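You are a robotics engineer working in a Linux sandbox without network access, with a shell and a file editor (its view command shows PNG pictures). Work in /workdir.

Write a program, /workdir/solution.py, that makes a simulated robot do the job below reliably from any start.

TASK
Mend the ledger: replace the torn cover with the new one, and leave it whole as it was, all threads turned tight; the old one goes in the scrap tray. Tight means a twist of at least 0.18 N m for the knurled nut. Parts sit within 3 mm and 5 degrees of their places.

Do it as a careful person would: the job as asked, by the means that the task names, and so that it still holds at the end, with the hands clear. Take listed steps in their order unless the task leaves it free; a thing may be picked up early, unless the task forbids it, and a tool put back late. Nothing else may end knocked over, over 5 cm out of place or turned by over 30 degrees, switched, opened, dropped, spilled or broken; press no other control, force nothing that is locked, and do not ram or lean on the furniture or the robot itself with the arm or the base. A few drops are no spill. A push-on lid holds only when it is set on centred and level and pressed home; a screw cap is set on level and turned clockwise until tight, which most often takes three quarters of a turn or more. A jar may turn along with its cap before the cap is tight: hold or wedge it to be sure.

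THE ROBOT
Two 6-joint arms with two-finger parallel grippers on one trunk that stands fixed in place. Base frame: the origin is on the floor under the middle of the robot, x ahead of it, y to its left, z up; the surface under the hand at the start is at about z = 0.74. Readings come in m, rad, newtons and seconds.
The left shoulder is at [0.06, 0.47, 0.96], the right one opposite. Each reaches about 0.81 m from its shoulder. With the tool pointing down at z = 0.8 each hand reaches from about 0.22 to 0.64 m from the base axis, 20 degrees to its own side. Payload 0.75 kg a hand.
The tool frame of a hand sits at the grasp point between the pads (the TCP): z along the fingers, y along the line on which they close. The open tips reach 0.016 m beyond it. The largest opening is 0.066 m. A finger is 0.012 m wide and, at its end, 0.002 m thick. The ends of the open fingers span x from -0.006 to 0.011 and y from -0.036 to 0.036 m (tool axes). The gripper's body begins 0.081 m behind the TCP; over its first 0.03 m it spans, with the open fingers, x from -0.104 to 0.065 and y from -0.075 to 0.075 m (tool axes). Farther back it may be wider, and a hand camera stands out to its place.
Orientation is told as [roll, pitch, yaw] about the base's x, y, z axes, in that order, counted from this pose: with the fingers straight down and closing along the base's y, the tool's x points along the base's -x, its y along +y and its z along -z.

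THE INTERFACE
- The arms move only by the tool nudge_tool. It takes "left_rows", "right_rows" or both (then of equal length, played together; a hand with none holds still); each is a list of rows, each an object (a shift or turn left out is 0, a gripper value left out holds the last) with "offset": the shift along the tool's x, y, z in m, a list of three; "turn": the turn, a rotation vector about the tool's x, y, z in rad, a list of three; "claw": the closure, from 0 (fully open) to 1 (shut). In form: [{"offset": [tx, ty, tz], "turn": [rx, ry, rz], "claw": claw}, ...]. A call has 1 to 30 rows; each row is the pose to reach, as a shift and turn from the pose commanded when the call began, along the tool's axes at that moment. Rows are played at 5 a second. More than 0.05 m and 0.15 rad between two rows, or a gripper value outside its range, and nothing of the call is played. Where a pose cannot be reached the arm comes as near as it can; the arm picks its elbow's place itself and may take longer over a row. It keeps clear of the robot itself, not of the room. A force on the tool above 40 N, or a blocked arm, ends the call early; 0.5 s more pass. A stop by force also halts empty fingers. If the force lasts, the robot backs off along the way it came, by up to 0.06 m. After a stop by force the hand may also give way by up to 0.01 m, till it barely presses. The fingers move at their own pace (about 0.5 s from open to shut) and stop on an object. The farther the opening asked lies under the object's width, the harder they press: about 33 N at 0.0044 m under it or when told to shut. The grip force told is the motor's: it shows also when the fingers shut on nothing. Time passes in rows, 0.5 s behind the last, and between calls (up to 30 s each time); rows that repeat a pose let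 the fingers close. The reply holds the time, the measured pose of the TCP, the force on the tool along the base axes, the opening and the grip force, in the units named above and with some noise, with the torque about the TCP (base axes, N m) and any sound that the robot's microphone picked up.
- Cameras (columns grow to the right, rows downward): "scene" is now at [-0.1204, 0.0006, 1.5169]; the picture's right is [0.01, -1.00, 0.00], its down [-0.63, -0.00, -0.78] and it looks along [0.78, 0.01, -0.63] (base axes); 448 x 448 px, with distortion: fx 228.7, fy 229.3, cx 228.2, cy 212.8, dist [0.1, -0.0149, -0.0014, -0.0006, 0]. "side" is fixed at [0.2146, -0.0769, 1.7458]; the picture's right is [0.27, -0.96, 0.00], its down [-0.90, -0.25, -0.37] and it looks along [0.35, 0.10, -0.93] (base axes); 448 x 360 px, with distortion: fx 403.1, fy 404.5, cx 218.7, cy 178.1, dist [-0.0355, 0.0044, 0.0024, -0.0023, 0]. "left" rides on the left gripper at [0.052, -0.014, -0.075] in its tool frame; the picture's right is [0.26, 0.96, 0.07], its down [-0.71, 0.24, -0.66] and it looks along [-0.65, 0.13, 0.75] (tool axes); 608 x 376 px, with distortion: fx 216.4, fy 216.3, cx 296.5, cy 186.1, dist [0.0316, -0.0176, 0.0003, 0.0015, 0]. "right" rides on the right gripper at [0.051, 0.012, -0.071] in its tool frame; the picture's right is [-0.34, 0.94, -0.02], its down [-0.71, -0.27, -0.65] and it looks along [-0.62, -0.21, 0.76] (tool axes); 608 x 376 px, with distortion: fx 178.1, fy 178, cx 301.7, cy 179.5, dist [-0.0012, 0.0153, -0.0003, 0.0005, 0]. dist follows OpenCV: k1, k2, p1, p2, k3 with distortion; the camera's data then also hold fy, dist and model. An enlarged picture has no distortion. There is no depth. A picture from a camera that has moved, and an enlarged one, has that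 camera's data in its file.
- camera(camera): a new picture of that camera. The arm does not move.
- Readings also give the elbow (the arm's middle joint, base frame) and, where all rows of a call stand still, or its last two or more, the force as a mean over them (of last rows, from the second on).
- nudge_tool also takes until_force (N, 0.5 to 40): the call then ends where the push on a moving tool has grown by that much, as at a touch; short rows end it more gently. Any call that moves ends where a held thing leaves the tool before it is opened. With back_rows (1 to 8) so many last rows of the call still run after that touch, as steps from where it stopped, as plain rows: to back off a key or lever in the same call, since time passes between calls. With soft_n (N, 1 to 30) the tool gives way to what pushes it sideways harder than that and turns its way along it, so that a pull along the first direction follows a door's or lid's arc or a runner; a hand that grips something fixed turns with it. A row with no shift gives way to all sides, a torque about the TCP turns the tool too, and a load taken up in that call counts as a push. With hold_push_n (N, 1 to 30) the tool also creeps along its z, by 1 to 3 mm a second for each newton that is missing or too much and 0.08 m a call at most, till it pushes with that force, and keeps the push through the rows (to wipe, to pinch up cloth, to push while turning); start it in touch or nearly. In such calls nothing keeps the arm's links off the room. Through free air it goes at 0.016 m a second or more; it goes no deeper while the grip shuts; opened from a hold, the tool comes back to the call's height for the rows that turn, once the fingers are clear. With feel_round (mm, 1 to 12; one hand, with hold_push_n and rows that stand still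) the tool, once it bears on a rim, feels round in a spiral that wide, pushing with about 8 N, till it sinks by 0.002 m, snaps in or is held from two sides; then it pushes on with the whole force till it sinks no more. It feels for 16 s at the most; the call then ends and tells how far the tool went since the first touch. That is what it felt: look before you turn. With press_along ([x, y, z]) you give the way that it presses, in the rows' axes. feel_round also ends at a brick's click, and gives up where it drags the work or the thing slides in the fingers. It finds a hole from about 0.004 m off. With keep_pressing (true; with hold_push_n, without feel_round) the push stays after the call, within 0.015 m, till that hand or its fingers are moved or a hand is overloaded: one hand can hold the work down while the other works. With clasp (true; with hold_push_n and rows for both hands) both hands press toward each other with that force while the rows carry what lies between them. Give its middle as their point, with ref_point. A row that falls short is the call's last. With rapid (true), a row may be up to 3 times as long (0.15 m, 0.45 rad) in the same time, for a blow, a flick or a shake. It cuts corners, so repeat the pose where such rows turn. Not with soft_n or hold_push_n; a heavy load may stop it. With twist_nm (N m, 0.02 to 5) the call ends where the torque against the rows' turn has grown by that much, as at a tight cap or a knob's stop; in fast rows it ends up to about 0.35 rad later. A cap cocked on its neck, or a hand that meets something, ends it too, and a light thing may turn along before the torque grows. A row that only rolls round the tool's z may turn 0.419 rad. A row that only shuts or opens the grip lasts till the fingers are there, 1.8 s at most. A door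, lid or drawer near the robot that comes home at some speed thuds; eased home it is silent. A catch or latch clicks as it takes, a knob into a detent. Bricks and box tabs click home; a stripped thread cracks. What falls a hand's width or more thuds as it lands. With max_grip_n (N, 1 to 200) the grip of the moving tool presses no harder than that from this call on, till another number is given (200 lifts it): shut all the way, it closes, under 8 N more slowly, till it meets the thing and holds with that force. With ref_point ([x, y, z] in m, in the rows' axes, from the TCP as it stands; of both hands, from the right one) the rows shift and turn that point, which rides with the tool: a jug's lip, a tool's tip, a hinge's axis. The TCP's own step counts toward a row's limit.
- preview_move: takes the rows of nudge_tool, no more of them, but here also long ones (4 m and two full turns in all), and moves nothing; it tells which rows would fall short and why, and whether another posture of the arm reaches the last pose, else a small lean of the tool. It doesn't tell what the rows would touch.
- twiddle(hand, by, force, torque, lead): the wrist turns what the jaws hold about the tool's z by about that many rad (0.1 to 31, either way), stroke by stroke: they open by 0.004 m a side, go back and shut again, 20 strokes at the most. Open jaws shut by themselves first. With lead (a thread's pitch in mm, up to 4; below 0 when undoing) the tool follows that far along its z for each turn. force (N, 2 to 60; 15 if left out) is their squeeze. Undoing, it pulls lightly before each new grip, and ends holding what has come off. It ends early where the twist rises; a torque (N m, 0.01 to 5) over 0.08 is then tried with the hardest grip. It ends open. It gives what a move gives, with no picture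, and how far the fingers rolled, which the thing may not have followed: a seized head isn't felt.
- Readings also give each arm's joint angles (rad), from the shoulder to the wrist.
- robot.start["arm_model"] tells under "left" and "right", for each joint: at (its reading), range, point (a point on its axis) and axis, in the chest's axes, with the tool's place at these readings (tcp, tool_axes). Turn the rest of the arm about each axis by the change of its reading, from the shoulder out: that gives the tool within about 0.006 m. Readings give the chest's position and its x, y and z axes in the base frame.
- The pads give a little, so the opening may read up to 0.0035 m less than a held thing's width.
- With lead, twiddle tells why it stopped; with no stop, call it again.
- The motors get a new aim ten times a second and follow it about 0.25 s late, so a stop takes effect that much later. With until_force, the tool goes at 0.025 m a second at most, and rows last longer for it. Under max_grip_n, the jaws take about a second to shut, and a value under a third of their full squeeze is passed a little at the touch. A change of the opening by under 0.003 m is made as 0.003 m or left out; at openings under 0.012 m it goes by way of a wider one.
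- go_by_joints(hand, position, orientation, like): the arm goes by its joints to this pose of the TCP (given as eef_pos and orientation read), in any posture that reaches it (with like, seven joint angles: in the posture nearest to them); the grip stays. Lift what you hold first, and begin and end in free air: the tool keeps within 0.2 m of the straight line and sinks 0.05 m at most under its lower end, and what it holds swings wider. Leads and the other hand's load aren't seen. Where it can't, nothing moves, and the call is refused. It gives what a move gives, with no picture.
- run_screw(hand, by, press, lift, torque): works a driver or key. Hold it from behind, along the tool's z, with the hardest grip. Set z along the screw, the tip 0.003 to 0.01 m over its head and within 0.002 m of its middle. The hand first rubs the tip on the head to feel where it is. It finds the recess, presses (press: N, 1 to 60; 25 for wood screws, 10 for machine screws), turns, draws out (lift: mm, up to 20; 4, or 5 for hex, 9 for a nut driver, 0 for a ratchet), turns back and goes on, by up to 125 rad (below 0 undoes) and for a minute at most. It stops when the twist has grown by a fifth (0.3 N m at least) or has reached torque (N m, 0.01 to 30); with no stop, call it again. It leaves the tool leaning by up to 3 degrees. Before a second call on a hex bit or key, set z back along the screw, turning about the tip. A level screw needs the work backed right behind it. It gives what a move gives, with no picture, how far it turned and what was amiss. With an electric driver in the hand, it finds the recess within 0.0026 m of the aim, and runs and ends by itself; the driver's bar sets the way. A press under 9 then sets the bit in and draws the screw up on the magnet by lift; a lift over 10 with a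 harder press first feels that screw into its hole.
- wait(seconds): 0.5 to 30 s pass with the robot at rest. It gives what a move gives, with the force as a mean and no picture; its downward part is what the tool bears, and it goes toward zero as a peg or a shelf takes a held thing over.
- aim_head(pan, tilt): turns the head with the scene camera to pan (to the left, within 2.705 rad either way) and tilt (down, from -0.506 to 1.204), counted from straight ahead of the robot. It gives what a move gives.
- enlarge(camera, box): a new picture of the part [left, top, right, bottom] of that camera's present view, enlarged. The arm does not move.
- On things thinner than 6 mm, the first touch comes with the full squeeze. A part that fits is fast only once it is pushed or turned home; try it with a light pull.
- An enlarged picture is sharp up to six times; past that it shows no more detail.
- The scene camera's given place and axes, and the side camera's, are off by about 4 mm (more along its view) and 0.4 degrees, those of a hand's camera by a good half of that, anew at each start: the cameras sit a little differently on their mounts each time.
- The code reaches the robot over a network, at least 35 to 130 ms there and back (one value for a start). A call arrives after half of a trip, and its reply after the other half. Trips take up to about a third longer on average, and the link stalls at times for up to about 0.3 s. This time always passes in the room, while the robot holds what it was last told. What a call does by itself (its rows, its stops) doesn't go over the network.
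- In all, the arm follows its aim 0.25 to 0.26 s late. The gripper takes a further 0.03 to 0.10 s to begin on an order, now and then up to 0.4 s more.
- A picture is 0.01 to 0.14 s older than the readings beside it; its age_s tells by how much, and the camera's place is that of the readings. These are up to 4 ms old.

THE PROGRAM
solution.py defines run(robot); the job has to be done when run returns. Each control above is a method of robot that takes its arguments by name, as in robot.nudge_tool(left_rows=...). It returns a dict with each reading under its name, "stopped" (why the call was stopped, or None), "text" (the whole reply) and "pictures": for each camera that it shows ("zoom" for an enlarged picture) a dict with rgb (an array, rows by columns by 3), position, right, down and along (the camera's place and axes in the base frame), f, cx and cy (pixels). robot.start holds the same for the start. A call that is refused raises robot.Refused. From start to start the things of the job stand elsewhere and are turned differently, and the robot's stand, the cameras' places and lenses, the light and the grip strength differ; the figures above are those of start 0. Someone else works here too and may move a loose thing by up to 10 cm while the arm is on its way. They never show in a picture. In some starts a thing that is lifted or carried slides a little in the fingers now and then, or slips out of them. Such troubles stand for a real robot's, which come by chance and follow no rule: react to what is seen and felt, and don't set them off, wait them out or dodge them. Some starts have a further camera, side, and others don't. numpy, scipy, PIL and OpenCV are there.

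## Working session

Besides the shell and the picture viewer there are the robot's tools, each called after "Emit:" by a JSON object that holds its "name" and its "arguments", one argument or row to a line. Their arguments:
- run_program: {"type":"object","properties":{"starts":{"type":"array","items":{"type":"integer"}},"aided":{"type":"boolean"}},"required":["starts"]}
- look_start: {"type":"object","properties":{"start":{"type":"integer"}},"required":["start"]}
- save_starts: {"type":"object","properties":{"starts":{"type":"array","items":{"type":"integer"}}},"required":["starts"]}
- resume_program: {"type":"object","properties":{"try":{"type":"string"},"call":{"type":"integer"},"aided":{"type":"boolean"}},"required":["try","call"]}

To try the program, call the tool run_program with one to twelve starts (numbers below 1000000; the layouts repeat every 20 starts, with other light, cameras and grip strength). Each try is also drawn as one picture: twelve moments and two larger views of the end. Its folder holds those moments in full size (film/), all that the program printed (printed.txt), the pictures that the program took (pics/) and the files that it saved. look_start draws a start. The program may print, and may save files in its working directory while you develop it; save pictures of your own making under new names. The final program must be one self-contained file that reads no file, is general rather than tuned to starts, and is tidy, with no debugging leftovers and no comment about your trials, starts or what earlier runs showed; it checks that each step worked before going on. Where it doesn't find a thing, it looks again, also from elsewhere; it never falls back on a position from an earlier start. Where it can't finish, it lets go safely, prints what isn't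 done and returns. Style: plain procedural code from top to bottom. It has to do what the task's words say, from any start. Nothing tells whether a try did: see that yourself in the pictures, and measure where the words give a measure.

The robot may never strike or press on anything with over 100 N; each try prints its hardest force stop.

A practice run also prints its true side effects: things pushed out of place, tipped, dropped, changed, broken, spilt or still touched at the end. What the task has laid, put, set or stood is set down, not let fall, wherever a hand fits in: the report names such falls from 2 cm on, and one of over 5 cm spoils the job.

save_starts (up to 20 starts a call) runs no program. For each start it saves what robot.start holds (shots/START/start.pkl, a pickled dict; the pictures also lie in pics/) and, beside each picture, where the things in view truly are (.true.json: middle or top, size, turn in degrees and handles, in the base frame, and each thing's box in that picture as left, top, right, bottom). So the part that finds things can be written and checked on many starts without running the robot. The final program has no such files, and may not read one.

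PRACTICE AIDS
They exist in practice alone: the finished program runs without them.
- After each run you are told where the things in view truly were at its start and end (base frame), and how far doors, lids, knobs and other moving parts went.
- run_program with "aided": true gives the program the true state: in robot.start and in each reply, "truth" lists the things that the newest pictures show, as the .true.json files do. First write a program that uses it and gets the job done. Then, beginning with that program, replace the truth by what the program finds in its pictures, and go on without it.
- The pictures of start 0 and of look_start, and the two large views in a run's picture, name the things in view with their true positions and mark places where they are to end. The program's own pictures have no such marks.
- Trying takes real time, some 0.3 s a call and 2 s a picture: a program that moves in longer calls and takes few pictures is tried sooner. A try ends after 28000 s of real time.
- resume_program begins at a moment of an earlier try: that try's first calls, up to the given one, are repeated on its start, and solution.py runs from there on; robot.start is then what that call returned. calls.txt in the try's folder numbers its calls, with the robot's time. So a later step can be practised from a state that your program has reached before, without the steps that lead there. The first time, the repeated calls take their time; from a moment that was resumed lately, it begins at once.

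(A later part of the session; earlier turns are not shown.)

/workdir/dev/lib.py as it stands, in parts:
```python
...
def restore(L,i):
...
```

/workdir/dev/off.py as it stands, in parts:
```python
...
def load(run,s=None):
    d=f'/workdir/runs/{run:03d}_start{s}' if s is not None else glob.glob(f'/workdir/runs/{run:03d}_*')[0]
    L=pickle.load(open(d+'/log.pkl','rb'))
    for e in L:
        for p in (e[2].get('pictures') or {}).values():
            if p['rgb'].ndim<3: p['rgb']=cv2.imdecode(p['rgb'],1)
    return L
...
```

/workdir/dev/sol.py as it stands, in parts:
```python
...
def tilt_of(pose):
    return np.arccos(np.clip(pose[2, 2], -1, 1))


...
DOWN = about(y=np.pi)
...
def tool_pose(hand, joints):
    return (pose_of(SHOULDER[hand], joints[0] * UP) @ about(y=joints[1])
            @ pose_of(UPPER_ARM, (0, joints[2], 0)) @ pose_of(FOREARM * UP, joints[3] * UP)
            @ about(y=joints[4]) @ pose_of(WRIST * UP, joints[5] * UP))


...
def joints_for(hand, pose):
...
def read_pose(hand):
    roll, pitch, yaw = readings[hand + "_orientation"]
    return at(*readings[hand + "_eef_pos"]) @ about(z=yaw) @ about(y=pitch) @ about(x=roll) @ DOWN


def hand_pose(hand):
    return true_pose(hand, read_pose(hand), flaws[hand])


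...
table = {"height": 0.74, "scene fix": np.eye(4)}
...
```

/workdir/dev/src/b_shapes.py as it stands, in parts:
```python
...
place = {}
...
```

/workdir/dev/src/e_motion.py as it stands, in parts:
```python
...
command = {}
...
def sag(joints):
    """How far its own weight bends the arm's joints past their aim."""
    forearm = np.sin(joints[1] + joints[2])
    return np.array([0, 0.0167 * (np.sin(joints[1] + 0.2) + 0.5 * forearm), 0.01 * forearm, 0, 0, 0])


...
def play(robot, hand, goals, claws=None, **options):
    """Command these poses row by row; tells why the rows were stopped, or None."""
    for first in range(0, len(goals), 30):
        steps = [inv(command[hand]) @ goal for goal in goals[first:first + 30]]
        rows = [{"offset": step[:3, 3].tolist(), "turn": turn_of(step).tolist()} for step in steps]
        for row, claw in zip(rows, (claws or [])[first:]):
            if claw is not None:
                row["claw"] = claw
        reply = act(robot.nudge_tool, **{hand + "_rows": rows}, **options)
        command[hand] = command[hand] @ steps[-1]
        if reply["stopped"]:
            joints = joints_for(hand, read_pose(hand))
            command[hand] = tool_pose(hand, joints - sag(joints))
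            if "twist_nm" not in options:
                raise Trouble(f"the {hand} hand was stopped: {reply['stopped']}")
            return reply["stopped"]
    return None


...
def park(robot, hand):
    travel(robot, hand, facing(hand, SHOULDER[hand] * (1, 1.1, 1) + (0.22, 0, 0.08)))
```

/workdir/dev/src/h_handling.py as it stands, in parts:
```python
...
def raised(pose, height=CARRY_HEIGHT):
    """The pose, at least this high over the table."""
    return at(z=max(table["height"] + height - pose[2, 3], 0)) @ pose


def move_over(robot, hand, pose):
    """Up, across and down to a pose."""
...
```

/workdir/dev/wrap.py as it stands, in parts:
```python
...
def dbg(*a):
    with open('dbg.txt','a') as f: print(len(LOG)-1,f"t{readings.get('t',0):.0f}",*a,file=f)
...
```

```bash
cd /workdir/dev && cat src/c_vision.py src/f_find.py src/g_calibrate.py
```

```text
# ---------------------------------------------------------------- seeing

def tone(colour):
    return np.log(np.asarray(colour, np.float32) + 15)


def view_of(picture):
    """A picture with its lens and the camera's pose as they are told."""
    pose = np.eye(4)
    pose[:3] = np.transpose([picture[key] for key in ("right", "down", "along", "position")])
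    return {"tone": tone(picture["rgb"]), "pose": pose, "dist": picture.get("dist", [0] * 5),
            "focal": np.array([picture["f"], picture.get("fy", picture["f"])]),
            "middle": np.array([picture["cx"], picture["cy"]]),
            "clear": np.pad(np.ones(np.subtract(picture["rgb"].shape[:2], 6), np.float32), 3)}


def pixels(view, points, pose=None):
    local = carry(inv(view["pose"] if pose is None else pose), points)
    depth = np.maximum(local[..., 2], 0.35 * np.hypot(local[..., 0], local[..., 1]))
    x, y = local[..., 0] / depth, local[..., 1] / depth
    k1, k2, p1, p2, k3 = view["dist"]
    r = np.minimum(x * x + y * y, 3.0)
    swell = 1 + r * (k1 + r * (k2 + r * k3))
    bent = np.stack([x * swell + 2 * p1 * x * y + p2 * (r + 2 * x * x),
                     y * swell + 2 * p2 * x * y + p1 * (r + 2 * y * y)], -1)
    return bent * view["focal"] + view["middle"]


def sample(image, spots):
    spots = spots.astype(np.float32)
    return cv2.remap(image, spots[..., 0], spots[..., 1], cv2.INTER_LINEAR)


def shadow(points, eye, height):
    """Where the sight lines through the points meet a level plane."""
    drop = np.maximum(eye[2] - points[..., 2:], 0.002)
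    return eye[:2] + (points[..., :2] - eye[:2]) * (eye[2] - height) / drop


def outlines(places, eye):
    """The outline of each part as the eye sees it, in the order in which they cover each other."""
    found = []
    for name in sorted(places, key=lambda n: places[n][2, 3] + 0.003 * n.startswith("nut")):
        for corners, colour, weight in SHAPES[name]:
            corners = carry(places[name], corners * size[name])
            hull = cv2.convexHull(shadow(corners, eye, eye[2] - 1).astype(np.float32), returnPoints=False)
            found.append((name, corners[hull[:, 0]], tone(colour), weight))
    return found


def expected_edges(view, names, places):
    """Points on the visible outlines of the named things, with the change of colour across each."""
    eye = view["pose"][:3, 3]
    parts = outlines(places, eye)
    rows = []
    for number, (name, ring, _, weight) in enumerate(parts):
        if name in names and weight:
            steps = np.roll(ring, -1, 0) - ring
            run = np.r_[0, np.cumsum(norm(steps))]
            gap = max(7 * norm(ring.mean(0) - eye) / view["focal"][0], run[-1] / 160)
            marks = np.arange(gap / 2, run[-1], gap)
            side = np.searchsorted(run, marks) - 1
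            along = unit(steps)[side]
            rows.append(np.c_[ring[side] + along * (marks - run[side])[:, None], along,
                              np.tile([number, weight], (len(marks), 1))])
    rows = np.vstack(rows)
    points, along, owner = rows[:, :3], rows[:, 3:6], rows[:, 6].astype(int)
    outward = unit(np.cross(points - eye, along))
    pixel = norm(points - eye)[:, None] / view["focal"][0]
    rays = np.array([points - 0.3 * pixel * outward, points + 2 * pixel * outward]) - eye
    seen = np.full(rays.shape[:2], -1)
    for number, (_, ring, _, _) in enumerate(parts):
        walls = np.cross(ring - eye, np.roll(ring, -1, 0) - ring)
        seen[(rays @ walls.T <= 0).all(-1)] = number
    colours = np.array([part[2] for part in parts] + [tone(GREY)])
    change = colours[seen[1]] - colours[owner]
    shiny = (colours[owner] == tone(BRASS)).all(1)
    change[shiny] -= change[shiny].mean(1, keepdims=True)
    spots = pixels(view, points)
    ahead = unit(pixels(view, points + 1e-4 * along) - spots)
    keep = ((seen[0] == owner) & (seen[1] < owner) & (norm(change) > 0.12)
            & (unit(points - eye) @ view["pose"][:3, 2] > 0.55) & (sample(view["clear"], spots[None])[0] > 0.99))
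    edges = {"point": points, "along": along, "change": change, "weight": rows[:, 7],
             "normal": np.c_[-ahead[:, 1], ahead[:, 0]], "pixel": pixel[:, 0],
             "name": np.array([part[0] for part in parts])[owner]}
    return {key: value[keep] for key, value in edges.items()}


def freedom(pose, shifts=(0, 0, 0), turns=(0, 0, 0), stretches=()):
    """The ways in which a thing may be off, along the axes of the pose, each at its likely extent."""
    ways = [np.diag([*stretch, 0.0]) for stretch in stretches]
    for axis, shift, turn in zip(np.eye(3), shifts, turns):
        sliding, turning = np.zeros((2, 4, 4))
        sliding[:3, 3] = shift * axis
        turning[:3, :3] = turn * np.cross(np.eye(3), axis)
        ways += [way for way in (sliding, turning) if way.any()]
    return [pose @ way @ inv(pose) for way in ways]


def moved(places, names, ways, amounts):
    motion = expm(np.tensordot(amounts, ways, 1))
    return {name: motion @ pose if name in names else pose for name, pose in places.items()}


def narrow_down(score, sway, spread):
    """Search by ever tighter random trials; score is told how many pixels the trials still scatter."""
    chance = np.random.default_rng(0)
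    best = np.zeros(len(spread))
    for count in (1500, 800, 600, 400, 400, 300, 300, 300, 300, 300):
        scatter = np.sqrt((sway @ spread * sway).sum(1).mean())
        if scatter < 0.8:
            break
        trials = chance.multivariate_normal(best, spread, count)
        elite = trials[np.argsort(-score(trials, scatter))[:25]]
        best, spread = elite[:6].mean(0), np.cov(elite.T) + 0.12 * spread
    return best


def sway_of(view, edges, ways):
    """How many pixels each way moves each edge point across its edge."""
    points = edges["point"]
    return np.transpose([((pixels(view, points + 0.01 * carry(way, points)) - pixels(view, points))
                          * edges["normal"]).sum(1) / 0.01 for way in ways])


def likeness(change, wanted):
    return 2 * (change * wanted).sum(-1) / (norm(change) ** 2 + norm(wanted) ** 2 + 0.02)


def fit_colours(view, edges, ways):
    """The coarse stage: bring the right colours to the two sides of each edge."""
    edges = {key: value[::1 + len(value) // 130] for key, value in edges.items()}
    pixel = np.median(edges["pixel"])

    def score(trials, scatter):
        reach = max(min(0.7 * scatter, 0.008 / pixel), 2)
        motions = np.tensordot(trials, ways, 1)
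        motions = np.eye(4) + motions + motions @ motions / 2
        spots = pixels(view, edges["point"] @ motions[:, :3, :3].transpose(0, 2, 1) + motions[:, None, :3, 3])
        outside, inside = spots + reach * edges["normal"], spots - reach * edges["normal"]
        image = cv2.GaussianBlur(view["tone"], (0, 0), 0.4 * reach)
        alike = likeness(sample(image, outside) - sample(image, inside), edges["change"])
        clear = sample(view["clear"], outside) * sample(view["clear"], inside)
        return (alike * clear + 0.2 * (1 - clear)).mean(1) - 0.003 * norm(trials) ** 2

    return narrow_down(score, sway_of(view, edges, ways), np.eye(len(ways)))


def edge_strength(view, edges, span):
    """How sharply the colour changes the expected way, by half pixels across each edge."""
    offsets = np.arange(-span - 0.75, span + 0.8, 0.5)
    normal = edges["normal"][:, None]
    lines = pixels(view, edges["point"])[:, None] + normal * offsets[:, None]
    profile = np.exp([sample(view["tone"], lines + k * normal[..., ::-1] * (1, -1)) for k in range(-2, 3)]).mean(0)
    profile /= cv2.blur(profile, (17, 1))
    slope = ((profile[:, 3:] - profile[:, :-3]) * unit(edges["change"])[:, None]).sum(-1)
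    return slope / (0.02 + 0.1 * norm(edges["change"])[:, None])


def fit_lines(view, edges, ways):
    """The middle stage: lay as many edge points as possible on sharp edges nearby."""
    span = 20
    strength = np.maximum(edge_strength(view, edges, span), 0).astype(np.float32)
    strength = strength ** 2 / (strength ** 2 + 4)
    sway = sway_of(view, edges, ways)
    weights = np.sqrt(edges["weight"])

    def score(trials, scatter):
        width = 1 + 2 * int(0.7 * scatter)
        wide = cv2.blur(cv2.dilate(strength, np.ones((1, width))), (width, 1))
        columns = np.clip(np.rint(2 * (trials @ sway.T + span)), 0, 4 * span).astype(int)
        return wide[np.arange(len(sway)), columns] @ weights / weights.sum() - 0.002 * norm(trials) ** 2

    return narrow_down(score, sway, inv(np.eye(len(ways)) + sway.T @ sway / len(sway) / 3 ** 2))


def match_edges(view, edges, span):
    """For each edge point, how many pixels off the picture's edge lies, and whether there is one."""
    strength = edge_strength(view, edges, span + 0.5)
    offsets = np.arange(-span, span + 0.1, 0.5)
    before, peak, after = strength[:, :-2], strength[:, 1:-1], strength[:, 2:]
    merit = peak * (peak > 1) * (peak >= before) * (peak > after) * np.exp(-(offsets / span) ** 2)
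    pick = np.arange(len(peak)), merit.argmax(1)
    bend = np.minimum(before[pick] + after[pick] - 2 * peak[pick], -1e-6)
    found = merit[pick] > 0
    return np.where(found, offsets[pick[1]] + 0.25 * (before[pick] - after[pick]) / bend, span), found


def edge_noise(edges):
    return np.hypot(0.45, 0.00015 / edges["pixel"])


def fit(views, names, ways, places):
    """Move the named things together till their outlines lie on those in the pictures.

    Returns the new places, the share of the expected edge points that were found, and their number.
    """
    amounts = np.zeros(len(ways))
    for stage in (fit_colours, fit_lines):
        edges = expected_edges(views[0], names, moved(places, names, ways, amounts))
        if len(edges["point"]) < 6:
            return places, 0.0, 0
        amounts += stage(views[0], edges, ways)
    for span in (4, 3, 3):
        rows = []
        for view in views:
            edges = expected_edges(view, names, moved(places, names, ways, amounts))
            if len(edges["point"]):
                gaps, found = match_edges(view, edges, span)
                rows.append(np.c_[np.c_[sway_of(view, edges, ways), gaps] / edge_noise(edges)[:, None],
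                                  found, edges["weight"], edges["along"][:, :2]])
        if not rows:
            return places, 0.0, 0
        rows = np.vstack(rows)
        sway, (gaps, found, weights), along = rows[:, :-5], rows[:, -5:-2].T, rows[:, -2:]
        step = np.zeros(len(ways))
        for width in (span, 0.7 * span, 2, 2):
            trust = sway.T * 0.3 * found * weights / (1 + ((gaps - sway @ step) / width) ** 2) ** 2
            step = np.linalg.solve(trust @ sway + np.eye(len(ways)), trust @ gaps - amounts)
        amounts += step
    matched = found * (abs(gaps - sway @ step) < 2.2)
    share = np.average(matched, weights=weights)
    extent = np.eye(2) + along.T * weights @ along
    table['weakest'] = np.linalg.eigvals(inv(extent) @ (share * np.eye(2) + along.T * weights * matched @ along)).real.min()
    return moved(places, names, ways, amounts), share, weights.sum()


def accept(places):
    """Take over fitted places; a stretch in them goes into the thing's size."""
    for name, pose in places.items():
        stretch = norm(pose[:3, :3].T)
        size[name] = size[name] * stretch
        place[name] = pose_of(pose[:3, 3], turn_of(pose[:3, :3] / stretch))


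# ---------------------------------------------------------------- finding things

CELL = 0.004
MAP_CORNER = np.array([0.16, -0.72])
MAP_SHAPE = (180, 360)
table = {"height": 0.74, "scene fix": np.eye(4)}


def corners_of(names, places=place):
    return np.vstack([carry(places[name], corners * size[name]) for name in names for corners, _, _ in SHAPES[name]])


def snap(robot, camera, view=None, points=None):
    """A new view from a camera; given its whole view and some points, enlarged around those."""
    if view is None:
        picture = robot.camera(camera=camera)["pictures"][camera]
    else:
        spots, frame = pixels(view, points), np.array(view["clear"].shape[::-1])
        half = frame * np.clip((0.58 * np.ptp(spots, axis=0) / frame).max() + 0.01, 1 / 12, 1 / 2)
        middle = np.clip((spots.min(0) + spots.max(0)) / 2, half, frame - half)
        picture = robot.enlarge(camera=camera, box=[int(v) for v in np.r_[middle - half, middle + half]])["pictures"]["zoom"]
    if camera != "scene":
        return hand_view(camera, picture)
    view = view_of(picture)
    view["pose"] = table["scene fix"] @ view["pose"]
    return view


def paint(image, ring, value):
    cells = (shadow(ring, table["view"]["pose"][:3, 3], table["height"]) - MAP_CORNER) / CELL
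    cv2.fillConvexPoly(image, np.rint(cells[:, ::-1]).astype(np.int32), value)


def survey(robot):
    """Join two scene pictures into a view straight down, and map its colours against the bare table's."""
    whole = snap(robot, "scene")
    eye = whole["pose"][:3, 3]
    cells = (np.stack(np.indices(np.multiply(MAP_SHAPE, 2)), -1) - 0.5) * CELL / 2 + MAP_CORNER
    points = np.dstack([cells, np.full(cells.shape[:2], table["height"])])
    colours = sample(whole["tone"], pixels(whole, points))
    x, y = cells[..., 0] - 0.5, cells[..., 1]
    middle = (abs(x) < 0.14) & (abs(y) < 0.55)
    for side in (y < 0, y >= 0):
        view = snap(robot, "scene", whole, points[middle & side])
        spots = pixels(view, points)
        sharp, inside = sample(view["tone"], spots), side & (sample(view["clear"], spots) > 0.99)
        colours[inside] = sharp[inside] + np.median((colours - sharp)[inside & middle], 0)
    focal = 2 * (eye[2] - table["height"]) / CELL
    cy, cx = 2 * (eye[:2] - MAP_CORNER) / CELL + 0.5
    view = view_of({"rgb": np.exp(colours) - 15, "position": eye, "right": (0, 1, 0), "down": (1, 0, 0),
                    "along": -UP, "f": focal, "cx": cx, "cy": cy})
    terms = np.dstack([x ** 0, x, y, x * y, y * y])
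    shade = np.median(colours[middle], 0)
    for limit in (0.3, 0.2, 0.12):
        bare = middle & (norm(colours - shade) < limit)
        shade = terms @ np.linalg.lstsq(terms[bare], colours[bare], rcond=None)[0]
    colours = cv2.resize(np.float32(colours - shade), MAP_SHAPE[::-1])
    bare = bare_table(colours, middle[::2, ::2])
    top = cv2.fillConvexPoly(np.zeros_like(bare), cv2.convexHull(cv2.findNonZero(bare)), 1)
    table.update(whole=whole, view=view, map=colours, bare=bare, top=cv2.dilate(top, np.ones((3, 3))))


def bare_table(colours, middle):
    """The wide, smooth patches of the table's own colour."""
    soft = cv2.blur(colours, (3, 3))
    light = soft.mean(-1)
    smooth = norm(cv2.morphologyEx(soft, cv2.MORPH_GRADIENT, np.ones((3, 3)))) < 0.2
    plain = np.uint8(smooth & (norm(soft - light[..., None]) < 0.18) & (abs(light + 0.08) < 0.3))
    _, patches, stats, _ = cv2.connectedComponentsWithStats(cv2.erode(plain, np.ones((3, 3))))
    wide = [k for k in np.unique(patches[middle]) if k and stats[k, cv2.CC_STAT_AREA] > 150
            and norm(np.median(soft[patches == k], 0)) < 0.25]
    return cv2.dilate(np.uint8(np.isin(patches, wide)), np.ones((5, 5)))


def likely_poses(layout, above):
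    """Where on the map the edges of a set of things show best, leaving out what the things above hide."""
    view, home = table["view"], np.array([0.5, 0.0])
    shown = np.ones(MAP_SHAPE, np.float32)
    for _, ring, _, _ in outlines({name: place[name] for name in above}, view["pose"][:3, 3]):
        paint(shown, ring, 0)
    shown = cv2.erode(shown, np.ones((3, 3)))
    votes, found = {}, []
    for yaw in np.arange(0, 2 * np.pi, np.pi / 36):
        places = {name: at(*home, table["height"]) @ about(z=yaw) @ pose for name, pose in layout.items()}
        edges = expected_edges(view, layout, places)
        cells = np.rint((home - shadow(edges["point"], view["pose"][:3, 3], table["height"])) / CELL).astype(int)
        score = np.zeros(MAP_SHAPE, np.float32)
        for cell, normal, wanted, weight in zip(cells, edges["normal"], edges["change"], edges["weight"]):
            across = np.rint(1.3 * normal[::-1]).astype(int)
            key = (*across, *wanted)
            if key not in votes:
                change = np.roll(table["map"], -across, (0, 1)) - np.roll(table["map"], across, (0, 1))
                votes[key] = (cv2.blur(cv2.dilate(likeness(change, wanted), np.ones((3, 3))), (3, 3)) - 0.4) * shown
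            score += np.roll(votes[key], cell, (0, 1)) * np.float32(weight ** 0.5)
        middle = corners_of(layout, places)[:8, :2].mean(0)
        score *= np.roll(table["top"], np.rint((home - middle) / CELL).astype(int), (0, 1))
        peaks = np.argwhere((score == cv2.dilate(score, np.ones((11, 11)))) & (score > 0.01 * len(cells)))
        found += [(score[tuple(cell)] / len(cells), *(MAP_CORNER + cell * CELL), yaw) for cell in peaks]
    poses = []
    for _, x, y, yaw in sorted(found, reverse=True)[:200]:
        if all(norm(pose[:2, 3] - (x, y)) + 0.1 * abs(wrap(yaw - yaw_of(pose))) > 0.035 for pose in poses):
            poses.append(at(x, y, table["height"]) @ about(z=yaw))
    return poses[:20]


def hue_error(names, places):
    """How far the map's hues are from those that these things would show."""
    model = np.zeros(MAP_SHAPE + (4,), np.float32)
    for name, ring, colour, _ in outlines(places, table["view"]["pose"][:3, 3]):
        paint(model, ring, [*(colour - tone(GREY)).tolist(), float(name in names)])
    error = (model[..., :3] - table["map"])[model[..., 3] > 0]
    return norm(error - error.mean(1, keepdims=True)).mean() if len(error) else 1.0


def search(robot, layout, above=(), rise=0.004, lean=0.015, stretches=()):
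    """Find a rigid set of things anywhere on the surveyed table, and confirm it close up."""
    names = list(layout)

    def refined(view, places, doubt):
        pose = places[names[0]]
        pose = at(*corners_of(names[:1], places).mean(0)[:2], pose[2, 3]) @ about(z=yaw_of(pose))
        return fit([view], names, freedom(pose, (doubt, doubt, rise), (lean, lean, 8 * doubt), stretches), places)

    tries = [refined(table["view"], {**place, **{name: pose @ layout[name] for name in names}}, 0.008)
             for pose in likely_poses(layout, above)]
    tries = [(places, (share - 0.2 - hue_error(names, places)) * np.sqrt(count)) for places, share, count in tries]
    for places, _ in sorted(tries, key=lambda entry: -entry[1])[:3]:
        view = snap(robot, "scene", table["whole"], corners_of(names, places))
        places, share, count = refined(view, places, 0.004)
        if share > 0.55 and count > 8 and hue_error(names, places) < 0.5:
            accept(places)
            return view
    return None


def on_ledger(name):
    """The pose of a part of the whole ledger in the ledger's frame."""
    scale = size["ledger"][0]
    if name in ("torn", "new"):
        return at(z=scale * BLOCK_TOP)
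    if name == "ledger":
        return at()
    return at(scale * POST_X[int(name[-1])], 0, scale * (BLOCK_TOP + SPINE_TOP))


# ---------------------------------------------------------------- getting ready

book = ["ledger", "torn", "nut0", "nut1"]

# Hand poses round a thing: outward, sideways, up, and then the turns about these axes.
VANTAGES = [(-0.02, 0, 0.15, 0, 0.2, 0), (0.02, 0, 0.08, 0, 0, 1.3), (0, -0.08, 0.09, -0.35, 0, 0.4),
            (-0.04, 0, 0.07, 0, -0.3, 0), (0, 0.08, 0.09, 0.35, 0, -0.4), (0.02, 0, 0.07, 0, 0, -1.3),
            (0.02, 0, 0.11, 0, 0, -2.6), (-0.02, 0, 0.09, 0, 0.35, 0), (-0.1, 0, 0.17, 0, 0.1, 0),
            (-0.02, 0.08, 0.11, -0.3, 0.15, -0.4), (-0.02, -0.08, 0.11, 0.3, 0.15, 0.4)]


def overreach(hand, pose):
    """How far the wrist would lie beyond the arm's easy reach."""
    return norm(wrist_from_shoulder(hand, inv(pose_of(flaws[hand][:3], flaws[hand][3:6])) @ pose)) - 0.585


def within_reach(hand, pose):
    inward = -unit(wrist_from_shoulder(hand, pose) * (1, 1, 0))
    return pose_of(1.1 * max(overreach(hand, pose), 0) * inward) @ pose


def steady_view(robot, hand):
    act(robot.wait, seconds=0.5)
    return snap(robot, hand)


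def calibrate(robot, hand, spot, groups):
    """Look at the things from many sides to learn how the arm's readings are off."""
    names = list(dict.fromkeys(name for members, _ in groups for name in members))
    middle = within_reach(hand, facing(hand, spot)) @ DOWN @ at(x=-0.03)
    views = []
    for x, y, z, roll, pitch, yaw in VANTAGES:
        travel(robot, hand, within_reach(hand, middle @ at(x, y, z) @ about(roll, pitch) @ about(z=yaw) @ DOWN))
        views.append(steady_view(robot, hand))
    flaws[hand] = np.zeros(len(FLAW_SPREAD))
    for shift, turn in ((0.008, 0.045), (0.002, 0.008)):
        for view in views:
            view["pose"] = camera_pose(hand, view, flaws[hand])
        seen = [sight for sight in (sightings(view, names, shift, turn) for view in views) if sight]
        if len(seen) < 7:
            return False
        misses = solve_flaws(hand, seen, groups)
    return sum(miss < 0.7 for miss in misses) >= 8


def find(robot, layout, above=(), **doubts):
    """Search the table for things, and again with the head turned if they don't show."""
    for pan in (None, -0.3, 0.3, 0.0):
        if pan is not None:
            act(robot.aim_head, pan=pan, tilt=0.9)
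            survey(robot)
        view = search(robot, layout, above, **doubts)
        if view:
            return view
    raise Trouble(f"can't find the {LABELS[next(iter(layout))]}")


def overview(robot):
    """Take the hands out of the scene camera's way and survey the table."""
    for hand in SHOULDER:
        park(robot, hand)
    survey(robot)


def ready_right(robot):
    """Find the ledger and the new cover, their size and the table's height, and calibrate the right arm."""
    overview(robot)
    view = find(robot, {name: on_ledger(name) for name in book}, rise=0, stretches=[(0.04, 0.04, 0.04)])
    size["new"] = size["ledger"]
    find(robot, {"new": at()}, book, lean=0)
    both, before = book + ["new"], place["ledger"]
    groups = [(book, freedom(place["ledger"], (0.002, 0.002, 0.002), (0.01, 0.01, 0.005))),
              (["new"], freedom(place["new"], (0.003, 0.003, 0.003), (0, 0, 0.005))),
              (both, freedom(place["ledger"], stretches=[(0.012, 0.012, 0.012)]))]
    if not calibrate(robot, "right", carry(before, (0, 0, 0.06)), groups):
        raise Trouble("the right hand's pictures don't agree with each other")
    size.update(dict.fromkeys(["post0", "post1", "tip0", "tip1"], size["ledger"]))
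    table["height"] = place["new"][2, 3]
    seen, _, _ = fit([view], book, freedom(place["ledger"], (0.005, 0.003, 0.007)), place)
    table["scene fix"] = place["ledger"] @ inv(seen["ledger"]) @ table["scene fix"]


def ready_left(robot):
    """Find the scrap tray and calibrate the left arm over it."""
    overview(robot)
    stretches = [(0.04, 0, 0), (0, 0.04, 0)]
    find(robot, {"tray": at()}, book + ["new"], rise=0, lean=0, stretches=stretches)
    groups = [(["tray"], freedom(place["tray"], (0.003, 0.003, 0.001), (0, 0, 0.01), np.divide(stretches, 4))),
              (book, freedom(place["ledger"], (0, 0, 0.0001)))]
    if not calibrate(robot, "left", carry(place["tray"], (0, 0, 0.07)) - (0, 0.05, 0), groups):
        raise Trouble("the left hand's pictures don't agree with each other")
```

```bash
cd /workdir/dev && cat mk.py wrap.py x4.py x5.py; cat lib.py | head -80; ls /workdir /workdir/runs 2>/dev/null | head -80
```

```text
# mk.py [exp.py|-|final] [run start call]
import sys,glob,pickle
src=''.join(open(f).read() for f in sorted(glob.glob('/workdir/dev/src/*.py')))
a=sys.argv[1:] or ['-']
if a[0]!='final':
    res=None
    if len(a)>1:
        L=pickle.load(open(f'/workdir/runs/{int(a[1]):03d}_start{a[2]}/log.pkl','rb')); res='/workdir/dev/resume.pkl'
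        pickle.dump(L[int(a[3])][3],open(res,'wb')); print(L[int(a[3])][0],L[int(a[3])][2].get('t'))
    src+=open('/workdir/dev/wrap.py').read()+f'RESUME={res!r}\nRESUME_N={int(a[3]) if res else 0}\n'
    if a[0]!='-': src+=open('/workdir/dev/'+a[0]).read()
compile(src,'s','exec')
open('/workdir/solution.py','w').write(src.rstrip()+'\n')

# ================= dev wrapper
import pickle as _pk, copy as _cp, traceback as _tb, time as _tm, os as _os, sys as _sys
np.set_printoptions(precision=4,suppress=True,linewidth=200)
LOG=[]; TRUTH={}
def dbg(*a):
    with open('dbg.txt','a') as f: print(len(LOG)-1,f"t{readings.get('t',0):.0f}",*a,file=f)
def _state():
    G=globals()
    return _cp.deepcopy({k:G[k] for k in('place','size','flaws','command','book','held','done') if k in G}|{'table':{k:v for k,v in table.items() if k in('height','scene fix')}})
class _Proxy:
    def __init__(s,r): s._r=r; s.start=r.start; s.Refused=r.Refused
    def __getattr__(s,n):
        def f(**kw):
            LOG[-1][3]=_state()
            r=getattr(s._r,n)(**kw)
            LOG.append([n,kw,r,None])
            if r.get('truth'): TRUTH['t']=r['truth']
            if r.get('stopped'): dbg('STOPPED',n,r['stopped'])
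            x={k:v for k,v in r.items() if not k.startswith(('left','right','chest','head')) and k not in('text','pictures','truth','t','stopped')}
            if x and n not in('camera','enlarge'): dbg('EXTRA',x)
            return r
        return f
def _draw(view,names,places):
    im=np.clip(np.exp(view['tone'])-15,0,255).astype(np.uint8).copy()
    e=expected_edges(view,names,places)
    if len(e['point']):
        g,f=match_edges(view,e,3)
        for p,gg,ff in zip(pixels(view,e['point']),g/edge_noise(e),f):
            cv2.circle(im,tuple((p*16).astype(int)),14,(0,255,0) if ff and abs(gg)<2.2 else (0,120,255) if ff else (255,0,255),-1,cv2.LINE_AA,4)
    return im
_fit=fit
def fit(views,names,ways,places):
    r=_fit(views,names,ways,places); who=_sys._getframe(1).f_code.co_name
    if who!='sightings' and views[0] is not table.get('view'):
        n=list(names)[0]; d=inv(places[n])@r[0][n]
        dbg('  fit',n+'+'*(len(names)>1),f'{r[1]:.2f}/{table.get("weakest",0):.2f} {r[2]:.0f} d',(d[:3,3]*1e3).round(1),np.degrees(turn_of(d)).round(1),'->',(r[0][n][:3,3]*1e3).round(1),round(np.degrees(yaw_of(r[0][n])),1),round(np.degrees(tilt_of(r[0][n])),1))
        _os.makedirs('fits',exist_ok=True); cv2.imwrite(f'fits/{len(LOG)-1:04d}_{n}.jpg',np.hstack([_draw(v,names,r[0]) for v in views])[...,::-1])
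    return r
_solve=solve_flaws
def solve_flaws(hand,seen,groups):
    m=_solve(hand,seen,groups); dbg('cal',hand,np.round([s['share'] for s in seen],2),np.round(m,2),'\n    ',(flaws[hand]/FLAW_SPREAD).round(1),size['new'][0].round(4)); return m
def rshow(h,tag='',goal=None):
    r=readings; H=hand_pose(h)
    dbg(tag,(H[:3,3]*1e3).round(1),'' if goal is None else f'miss {(miss_of(h,goal)[:3]*1e3).round(1)} {np.degrees(miss_of(h,goal)[3:]).round(1)}','q6',r[h+'_joint angles'][6],'F',r[h+'_ft_force'],'M',r[h+'_moment'],'w',r[h+'_gripper_width'],r[h+'_grasp_force'])
def tshow(robot,*names):
    robot.camera(camera='scene')
    dbg('    TRUE',*[f"{t['name'][:4]} {t.get('centre',t.get('top'))} {t['yaw']:.0f} {t.get('tilt')};" for t in TRUTH.get('t',[]) if t['name'] in names])
_run=globals().get('run')
def run(robot):
    LOG.extend([['old',{},{},None] for _ in range(RESUME_N)]); LOG.append(['start',{},robot.start,None]); readings.update(robot.start); t0=_tm.time()
    if RESUME:
        st=_pk.load(open(RESUME,'rb'))
        for k,v in st.items():
            g=globals()[k]
            if isinstance(g,list): g[:]=v
            else: g.update(v)
    try: (globals().get('experiment') or _run)(_Proxy(robot))
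    except Exception as e: dbg('EXC',repr(e),[(f.name,f.line[:60]) for f in _tb.extract_tb(e.__traceback__)[-4:]]); print(repr(e))
    dbg('END real',round(_tm.time()-t0),'cpu',round(_tm.process_time()))
    for e in LOG:
        for p in (e[2].get('pictures') or {}).values(): p['rgb']=cv2.imencode('.png',p['rgb'])[1]
    _pk.dump(LOG,open('log.pkl','wb'))
def experiment(robot):
    act(robot.aim_head,pan=0,tilt=0.9)
    ready_right(robot); ready_left(robot); overview(robot); map_room(); dbg('READY')
    for f,a in ((take_nut_off,[0]),(take_nut_off,[1]),(scrap_torn_cover,[]),(fit_new_cover,[]),(set_nut_on,[0]),(screw_down,[0]),(set_nut_on,[1]),(screw_down,[1])):
        dbg('STEP',f.__name__,a); f(robot,*a)
    move_over(robot,'right',raised(hand_pose('right'),.15)); park(robot,'right')
def experiment(robot):
    size.update(dict.fromkeys(["post0", "post1", "tip0", "tip1"], size["ledger"]))
    move_over(robot, "right", holding_at("right", at(0.48, 0, table["height"] + 0.085) @ about(z=np.pi / 2)))
    take_cover(robot, "left", "torn", END_GRIP, END_PITCH, rise=0.004, lean=0.02)
    let_go(robot, "right", SPINE_OPENING)
    glide(robot, "right", hand_pose("right") @ at(z=-0.07))
    park(robot, "right")
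    see_cover_held(robot, "left")
    tray = place["tray"]
    outward = tray[:3, 3] - SHOULDER["left"]
    tray = tray @ about(z=np.pi * (tray[:2, 0] @ outward[:2] > 0))
    spare = 0.218 * size["tray"][1] - 0.16 * size["torn"][1]
    inside = inv(place["tray"]) @ tray @ at(0, np.clip(0.036 - spare / 2, 0, spare / 2 - 0.007) - 0.064 * size["torn"][1], 0.004)
    move_over(robot, "left", holding_at("left", place["tray"] @ inside @ at(0.03, 0.11, 0.08)))
    look(robot, "left", ["tray"])
    see_cover_held(robot, "left")
    pose = holding_at("left", place["tray"] @ inside)
    glide(robot, "left", at(z=0.075) @ pose, at(z=0.045) @ pose, pace=0.012)
    touch_down(robot, "left", pose)
    rshow('left','tray',pose)
    let_go(robot, "left", opening("left") + 0.007)
    glide(robot, "left", at(z=0.08) @ hand_pose("left"), pace=0.01)
    park(robot, "left")
    tshow(robot,'torn cover','scrap tray')
    for f,a in ((fit_new_cover,[]),(set_nut_on,[0]),(screw_down,[0]),(set_nut_on,[1]),(screw_down,[1])):
        dbg('STEP',f.__name__,a); f(robot,*a)
    move_over(robot,'right',raised(hand_pose('right'),.15)); park(robot,'right')
import glob,pickle,time,sys
src=''.join(open(f).read() for f in sorted(glob.glob('/workdir/dev/src/*.py')))
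open('/workdir/dev/sol.py','w').write(src)
sys.dont_write_bytecode=True
import sol
from sol import *
from off import load,pics,mont,Image
np.set_printoptions(precision=4,suppress=True,linewidth=200)
def true_places(T,sizes=True):
    g=lambda n:[t for t in T if t['name']==n]
    out={}
    s=(g('torn cover')+g('new cover'))[0]['size'][1]/0.225
    if sizes:
        for n in size: size[n]=np.ones(3)*s
    for n,k in(('torn cover','torn'),('new cover','new')):
        for t in g(n): out[k]=at(*t['centre'])@about(z=np.radians(t['yaw']+90))@at(0,-0.064*s,-0.008*s)
    for t in g('back board'): out['ledger']=at(*t['centre'])@about(z=np.radians(t['yaw']+90))@at(0,-0.064*s,-t['size'][2]/2)
    for i,t in enumerate(sorted(g('knurled nut'),key=lambda t:t['centre'][0])): out[f'nut{i}']=at(*t['centre'])@at(z=-0.0075*s)
    for t in g('scrap tray'):
        if 'top' in t:
            out['tray']=at(*t['top'])@at(z=-0.004)@about(z=np.radians(t['yaw']+90))
            if sizes: size['tray']=np.array([t['size'][1]/0.274,t['size'][0]/0.218,1])
    return out
def draw(view,names,places=None,sc=2,span=3):
    places=place if places is None else places
    im=np.clip(np.exp(view['tone'])-15,0,255); im[view['clear']<.5]+=(0,0,50); im=cv2.resize(np.clip(im,0,255).astype(np.uint8),None,fx=sc,fy=sc,interpolation=cv2.INTER_CUBIC)
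    e=expected_edges(view,names,places)
    if len(e['point']):
        g,f=match_edges(view,e,span)
        for p,gg,ff in zip(pixels(view,e['point']),g,f):
            cv2.circle(im,tuple((((p+.5)*sc-.5)*16).astype(int)),18,(0,255,0) if ff and abs(gg)<1 else (0,120,255) if ff else (255,0,255),-1,cv2.LINE_AA,4)
    return im
def hv(L,i,hand):
    for e in L[:i]:
        readings.update({k:v for k,v in e[2].items() if k.startswith(('left_','right_'))})
    return hand_view(hand,list(L[i][2]['pictures'].values())[0])
def rgb(view):
    im=np.clip(np.exp(view['tone'])-15,0,255); im[view['clear']<.5]+=(0,0,60); return im
def restore(L,i):
    for e in L[:i+1]:
        readings.update({k:v for k,v in e[2].items() if k.startswith(('left_','right_'))})
    st=L[i][3] or L[i-1][3]
    for k,v in st.items():
        g=getattr(sol,k)
        if isinstance(g,list): g[:]=v
        else:
            if k!='table': g.clear()
            g.update(v)
def wire(view,names,places=None,sc=1):
    places=place if places is None else places
    im=cv2.resize(np.clip(rgb(view),0,255).astype(np.uint8),None,fx=sc,fy=sc,interpolation=cv2.INTER_CUBIC)
    for n,ring,_,_ in outlines({n:places[n] for n in names},view['pose'][:3,3]):
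        cv2.polylines(im,[(((pixels(view,ring)+.5)*sc-.5)*16).astype(np.int32)],True,(0,255,255),1,cv2.LINE_AA,4)
    return im
/workdir:
dev
lay.py
mont.py
pics
runs
shots
solution.py
start0

/workdir/runs:
002_start0
004_start0
004_start1
004_start2
004_start3
004_start4
004_start5
004_start6
004_start7
004_start8
004_start9
005_start7
006_start7
007_start7
008_start7
009_start10
009_start11
009_start12
009_start13
009_start14
009_start15
009_start16
009_start17
009_start18
009_start19
009_start22
009_start25
010_start7
011_start25
011_start7
012_start7
013_start7
014_start7
015_start7
016_start7
017_start7
017_start9
018_start7
019_start7
020_start7
```

```bash
cd /workdir/runs/020_start7 && tail -25 dbg.txt | cut -c1-220; sed -n '228,238p' calls.txt | cut -c1-200; cd /workdir/dev; python - <<'E'
from off import load
L=load(20,7)
for i in range(228,len(L)):
    n,kw,r,_=L[i]
    print(i,n,len(kw.get('right_rows',[])),r.get('right_eef_pos'),r.get('right_gripper_width'),r.get('right_grasp_force'),r.get('stopped'))
print(L[-1][2]['text'])
E
```

```text
177 t289   fit tray 0.88/0.88 57 d [-0.3 -0.2 -0.3] [-0.  -0.1 -0.1] -> [470.2 225.  732.7] 1.3 0.1
179 t290   fit torn 0.87/0.90 84 d [-0.3  0.4 -0.4] [ 0.2  0.  -0.2] -> [439.6 170.6 811.1] -178.7 0.6
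183 t298 tray [388.  272.8 763.5] miss [-2.6  2.6 -3.8] [0.  0.5 0.1] q6 2.079 F [-1.9, 2.3, 0.1] M [-0.35, -0.28, -0.13] w 0.0337 30.8
187 t304     TRUE torn [0.49, 0.2, 0.742] 91 0; scra [0.489, 0.216, 0.734] -89 None;
187 t304 STEP fit_new_cover []
193 t309   fit post0 0.73/0.59 10 d [-0.6  0.2 -0.4] [ 0. -0.  0.] -> [ 372.2 -199.9  785.5] 11.9 0.2
198 t313   fit post1 0.69/0.58 10 d [-0.3  0.2 -0.4] [ 0.  0. -0.] -> [ 497.3 -173.5  785.2] 11.9 0.1
198 t313 posts 0.1245162063253102
203 t319   fit new 0.78/0.75 84 d [-0.7  0.4  0.7] [0.1 0.  0.1] -> [ 454.2 -364.4  737.5] 10.1 0.1
206 t323 cover grasp [ 453.5 -364.5  758.3] miss [0.6 0.1 1.1] [-0.1  0.   0.2] q6 0.098 F [2.7, -0.8, -4.7] M [0.04, 0.0, 0.08] w 0.052 0.1
210 t331   fit new 0.94/0.84 68 d [ 0.7  0.5 -0.1] [ 0.2  0.2 -0.2] -> [ 388.8 -156.4  811.4] 11.7 0.2
211 t331   fit post0 0.83/0.66 12 d [ 0.3  0.  -0.4] [ 0. -0.  0.] -> [ 372.4 -199.9  785.6] 11.9 0.2
213 t335 over posts [ 433.4 -188.   821.6] miss [ -0.4   0.6 -31.4] [ 0.2 -0.3 -0. ] q6 0.461 F [-3.7, -2.5, 1.3] M [-0.17, 0.02, 0.15] w 0.0337 31.5
214 t341 circle1 [ 433.1 -189.4  809.6] miss [ -0.    2.  -19.4] [ 0.5 -0.8 -0.1] q6 0.457 F [1.6, 0.1, 0.5] M [0.04, -0.13, 0.04] w 0.0337 31.3
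215 t341     TRUE back [0.435, -0.13, 0.759] -78 0; new  [0.434, -0.132, 0.79] -78 1;
216 t342 circle2 [ 433.  -189.1  804. ] miss [  0.1   1.7 -13.8] [ 0.5 -0.9 -0. ] q6 0.457 F [-3.1, -1.8, 1.1] M [-0.07, -0.05, -0.02] w 0.0337 30.9
217 t342     TRUE back [0.435, -0.13, 0.759] -78 0; new  [0.434, -0.132, 0.784] -78 1;
221 t346 seated [ 433.6 -188.6  789.3] miss [-0.5  1.2  0.8] [0.2 0.1 0.1] q6 0.466 F [-5.0, -3.7, 0.3] M [0.01, -0.39, -0.03] w 0.0337 31.2
222 t346     TRUE back [0.435, -0.13, 0.759] -78 0; new  [0.435, -0.131, 0.77] -79 0;
223 t348 STEP set_nut_on [0]
230 t355   fit nut0 0.91/0.84 14 d [ 0.6 -0.3 -1.4] [0. 0. 0.] -> [ 408.3 -424.1  736.1] 7.5 0.0
235 t360 STOPPED nudge_tool stopped in row 9 (right hand): the held thing left the tool; the commanded pose is now the measured one
235 t360 EXTRA {'stopped in row 9 (right hand)': 'the held thing left the tool; the commanded pose is now the measured one'}
235 t363 EXC Trouble('the right hand was stopped: stopped in row 9 (right hand): the held thing left the tool; the commanded pose is now the measured one') [('move_over', 'glide(robot, hand, raised(hand_pose(hand)), rais
235 t363 END real 80 cpu 1
228 354.6 s wait
229 354.6 s camera
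230 354.7 s enlarge
231 356.6 s nudge_tool
232 357.5 s nudge_tool
233 358.6 s nudge_tool
234 360.0 s nudge_tool
235 362.9 s nudge_tool
228 wait 0 [0.4182, -0.4293, 0.7794] 0.0445 0.0 None
229 camera 0 None None None None
230 enlarge 0 None None None None
231 nudge_tool 6 [0.4174, -0.4313, 0.7512] 0.0445 0.1 None
232 nudge_tool 2 [0.4194, -0.4297, 0.749] 0.0445 0.0 None
233 nudge_tool 2 [0.4193, -0.4305, 0.7505] 0.0445 0.1 None
234 nudge_tool 3 [0.4196, -0.4309, 0.7505] 0.0262 30.9 None
235 nudge_tool 23 [0.4163, -0.4067, 0.8371] 0.0 24.2 stopped in row 9 (right hand): the held thing left the tool; the commanded pose is now the measured one
t: 362.9
left_eef_pos: [0.3047, 0.5073, 1.0292]
left_orientation: [-0.07, 0.004, 0.204]
left_ft_force: [1.1, -1.3, 0.6]
left_moment: [0.08, 0.16, 0.08]
left_gripper_width: 0.0405
left_grasp_force: 0.1
left_joint angles: [-0.208, -0.361, 0.0, 2.042, 0.07, 1.464, -0.01]
left_elbow: [0.0109, 0.4599, 1.2622]
right_eef_pos: [0.4163, -0.4067, 0.8371]
right_orientation: [0.024, -0.033, 0.122]
right_ft_force: [-0.3, 0.0, 0.4]
right_moment: [0.02, -0.16, 0.06]
right_gripper_width: 0.0
right_grasp_force: 24.2
right_joint angles: [0.164, 0.246, 0.0, 2.053, 0.031, 0.81, 0.019]
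right_elbow: [0.189, -0.449, 1.236]
right joints allow a turn about the tool's z of: [2.967, -2.967]
chest position: [0.0001, 0.0001, 0.96]
chest axes: [[1.0, 0.0, 0.0], [0.0, 1.0, 0.0], [0.0, 0.0, 1.0]]
head pan, tilt: [0.0, 0.901]
stopped in row 9 (right hand): the held thing left the tool; the commanded pose is now the measured one
```

```bash
cd /workdir; cat dev/off.py
```

```text
import sys,glob,os; sys.path.insert(0,'/workdir/dev')
from base import *
from PIL import Image
def load(run,s=None):
    d=f'/workdir/runs/{run:03d}_start{s}' if s is not None else glob.glob(f'/workdir/runs/{run:03d}_*')[0]
    L=pickle.load(open(d+'/log.pkl','rb'))
    for e in L:
        for p in (e[2].get('pictures') or {}).values():
            if p['rgb'].ndim<3: p['rgb']=cv2.imdecode(p['rgb'],1)
    return L
def pics(L): return [(i,k,p) for i,e in enumerate(L) if i for k,p in (e[2].get('pictures') or {}).items()]
def mont(ims,cols,out='/workdir/pics/a.png',sc=1.):
    ims=[np.clip(i,0,255).astype(np.uint8) for i in ims]
    ims=[np.dstack([i]*3) if i.ndim==2 else i for i in ims]
    if sc!=1: ims=[cv2.resize(i,None,fx=sc,fy=sc,interpolation=cv2.INTER_AREA if sc<1 else cv2.INTER_CUBIC) for i in ims]
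    h=max(i.shape[0] for i in ims);w=max(i.shape[1] for i in ims)
    M=np.zeros((h*((len(ims)+cols-1)//cols),w*cols,3),np.uint8)
    for k,i in enumerate(ims): M[k//cols*h:k//cols*h+i.shape[0],k%cols*w:k%cols*w+i.shape[1]]=i
    Image.fromarray(M).save(out)
def ortho(c,z,x0=0.2,x1=0.85,y0=-0.7,y1=0.7,res=0.002):
    X,Y=np.meshgrid(np.arange(x1,x0,-res),np.arange(y1,y0,-res),indexing='ij')
    uv=project(c,np.stack([X.ravel(),Y.ravel(),np.full(X.size,z)],1)).astype(np.float32).reshape(*X.shape,2)
    return cv2.remap(c['rgb'],uv[...,0],uv[...,1],cv2.INTER_CUBIC)
from scipy.optimize import least_squares
def rect(c,o,R,s,z,res=0.0003,x0=-0.12,x1=0.12,y0=-0.024,y1=0.15):
    X,Y=np.meshgrid(np.arange(x1,x0,-res),np.arange(y1,y0,-res),indexing='ij')
    Q=np.stack([X.ravel(),Y.ravel(),np.full(X.size,z)],1)*s@R.T+o
    uv=project(c,Q).astype(np.float32)
    d=Q-c['position']; uv[d@c['along']<0.45*np.linalg.norm(d,axis=1)]=-9
    uv=uv.reshape(*X.shape,2)
    return cv2.remap(c['rgb'],uv[...,0],uv[...,1],cv2.INTER_LINEAR)
def patchfit(c,T,o,R,s,res=0.0005,z=0.004,wins=(40,10,4,3)):
    g=lambda a: cv2.GaussianBlur(a[...,1].astype(np.float32),(0,0),1.0)
    Tg=g(T); m=np.zeros(Tg.shape,np.uint8); m[20:-20,18:262]=1
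    pts=cv2.goodFeaturesToTrack(Tg,300,0.01,8,mask=m,blockSize=9)[:,0].astype(int)
    f=lambda u,v: np.stack([0.12-v*res,0.15-u*res,z+0*u],-1)*s
    for w in wins:
        I=np.pad(g(rect(c,o,R,s,z,res)),60); A=[];B=[]
        h=14
        for u,v in pts:
            r=cv2.matchTemplate(I[v+60-h-w:v+61+h+w,u+60-h-w:u+61+h+w],Tg[v-h:v+h+1,u-h:u+h+1],cv2.TM_CCOEFF_NORMED)
            _,mx,_,(a,b)=cv2.minMaxLoc(r)
            if mx<(0.6 if w>5 else 0.8) or min(a,b)==0 or max(a,b)==2*w: continue
            da=(r[b,a-1]-r[b,a+1])/2/(r[b,a-1]+r[b,a+1]-2*mx-1e-9); db=(r[b-1,a]-r[b+1,a])/2/(r[b-1,a]+r[b+1,a]-2*mx-1e-9)
            A.append((u,v));B.append((u+a+da-w,v+b+db-w))
        A=np.array(A,float);B=np.array(B)
        H,inl=cv2.findHomography(A,B,cv2.RANSAC,2.5 if w>5 else 1.0); inl=inl[:,0]>0
        X=f(*A[inl].T); uv=project(c,f(*B[inl].T)@R.T+o)
        sol=least_squares(lambda x:(project(c,X@(rv(x[3:])@R).T+o+x[:3])-uv).ravel(),np.zeros(6),loss='soft_l1',f_scale=0.3)
        o=o+sol.x[:3];R=rv(sol.x[3:])@R
    return o,R,inl.sum(),sol.fun.std()
```

```bash
cd /workdir/runs/020_start7 && ls . film fits | head -80; cat printed.txt | tail -20 | cut -c1-300; cd /workdir/dev; python - <<'E'
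from lib import *
L=load(20,7)
for i in (230,231,232,233,234):
    restore(L,i)
    H=hand_pose('right')
    print(i,H[:3,3]*1e3,np.degrees(tilt_of(H@DOWN)),place['nut0'][:3,3]*1e3,table['height'])
E
```

```text
.:
calls.txt
dbg.txt
film
film.png
fits
log.pkl
pics
printed.txt
solution.py

film:
00_261s.png
01_275s.png
02_290s.png
03_290s.png
04_304s.png
05_321s.png
06_341s.png
07_341s.png
08_342s.png
09_342s.png
10_346s.png
11_363s.png

fits:
0166_torn.jpg
0174_torn.jpg
0177_tray.jpg
0179_torn.jpg
0193_post0.jpg
0198_post1.jpg
0203_new.jpg
0210_new.jpg
0211_post0.jpg
0230_nut0.jpg
Trouble('the right hand was stopped: stopped in row 9 (right hand): the held thing left the tool; the commanded pose is now the measured one')
230 [ 406.1169 -423.0463  786.3906] 0.37357536659836205 [ 407.6497 -424.0129  737.5406] 0.7367537756045491
231 [ 405.3737 -424.9437  758.4048] 0.5895733717617376 [ 407.6497 -424.0129  737.5406] 0.7367537756045491
232 [ 407.3075 -423.1944  756.1235] 0.24396330790054976 [ 407.6497 -424.0129  737.5406] 0.7367537756045491
233 [ 407.2345 -424.0325  757.6363] 0.08131765099124826 [ 407.6497 -424.0129  737.5406] 0.7367537756045491
234 [ 407.5495 -424.4328  757.6331] 0.07583756855849443 [ 407.6497 -424.0129  737.5406] 0.7367537756045491
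```

```bash
cd /workdir/dev && python - <<'E'
s=open('src/e_motion.py').read()
s=s.replace('''            joints = joints_for(hand, read_pose(hand))
            command[hand] = tool_pose(hand, joints - sag(joints))
            if "twist_nm"''','''            command[hand] = read_pose(hand)
            if "twist_nm"''')
open('src/e_motion.py','w').write(s)
E
cat > x6.py <<'E'
def experiment(robot):
    for f,a in ((set_nut_on,[0]),(screw_down,[0]),(set_nut_on,[1]),(screw_down,[1])):
        dbg('STEP',f.__name__,a); f(robot,*a)
    move_over(robot,'right',raised(hand_pose('right'),.15)); park(robot,'right')
E
python mk.py x6.py 20 7 223
```

```text
nudge_tool 347.7
```

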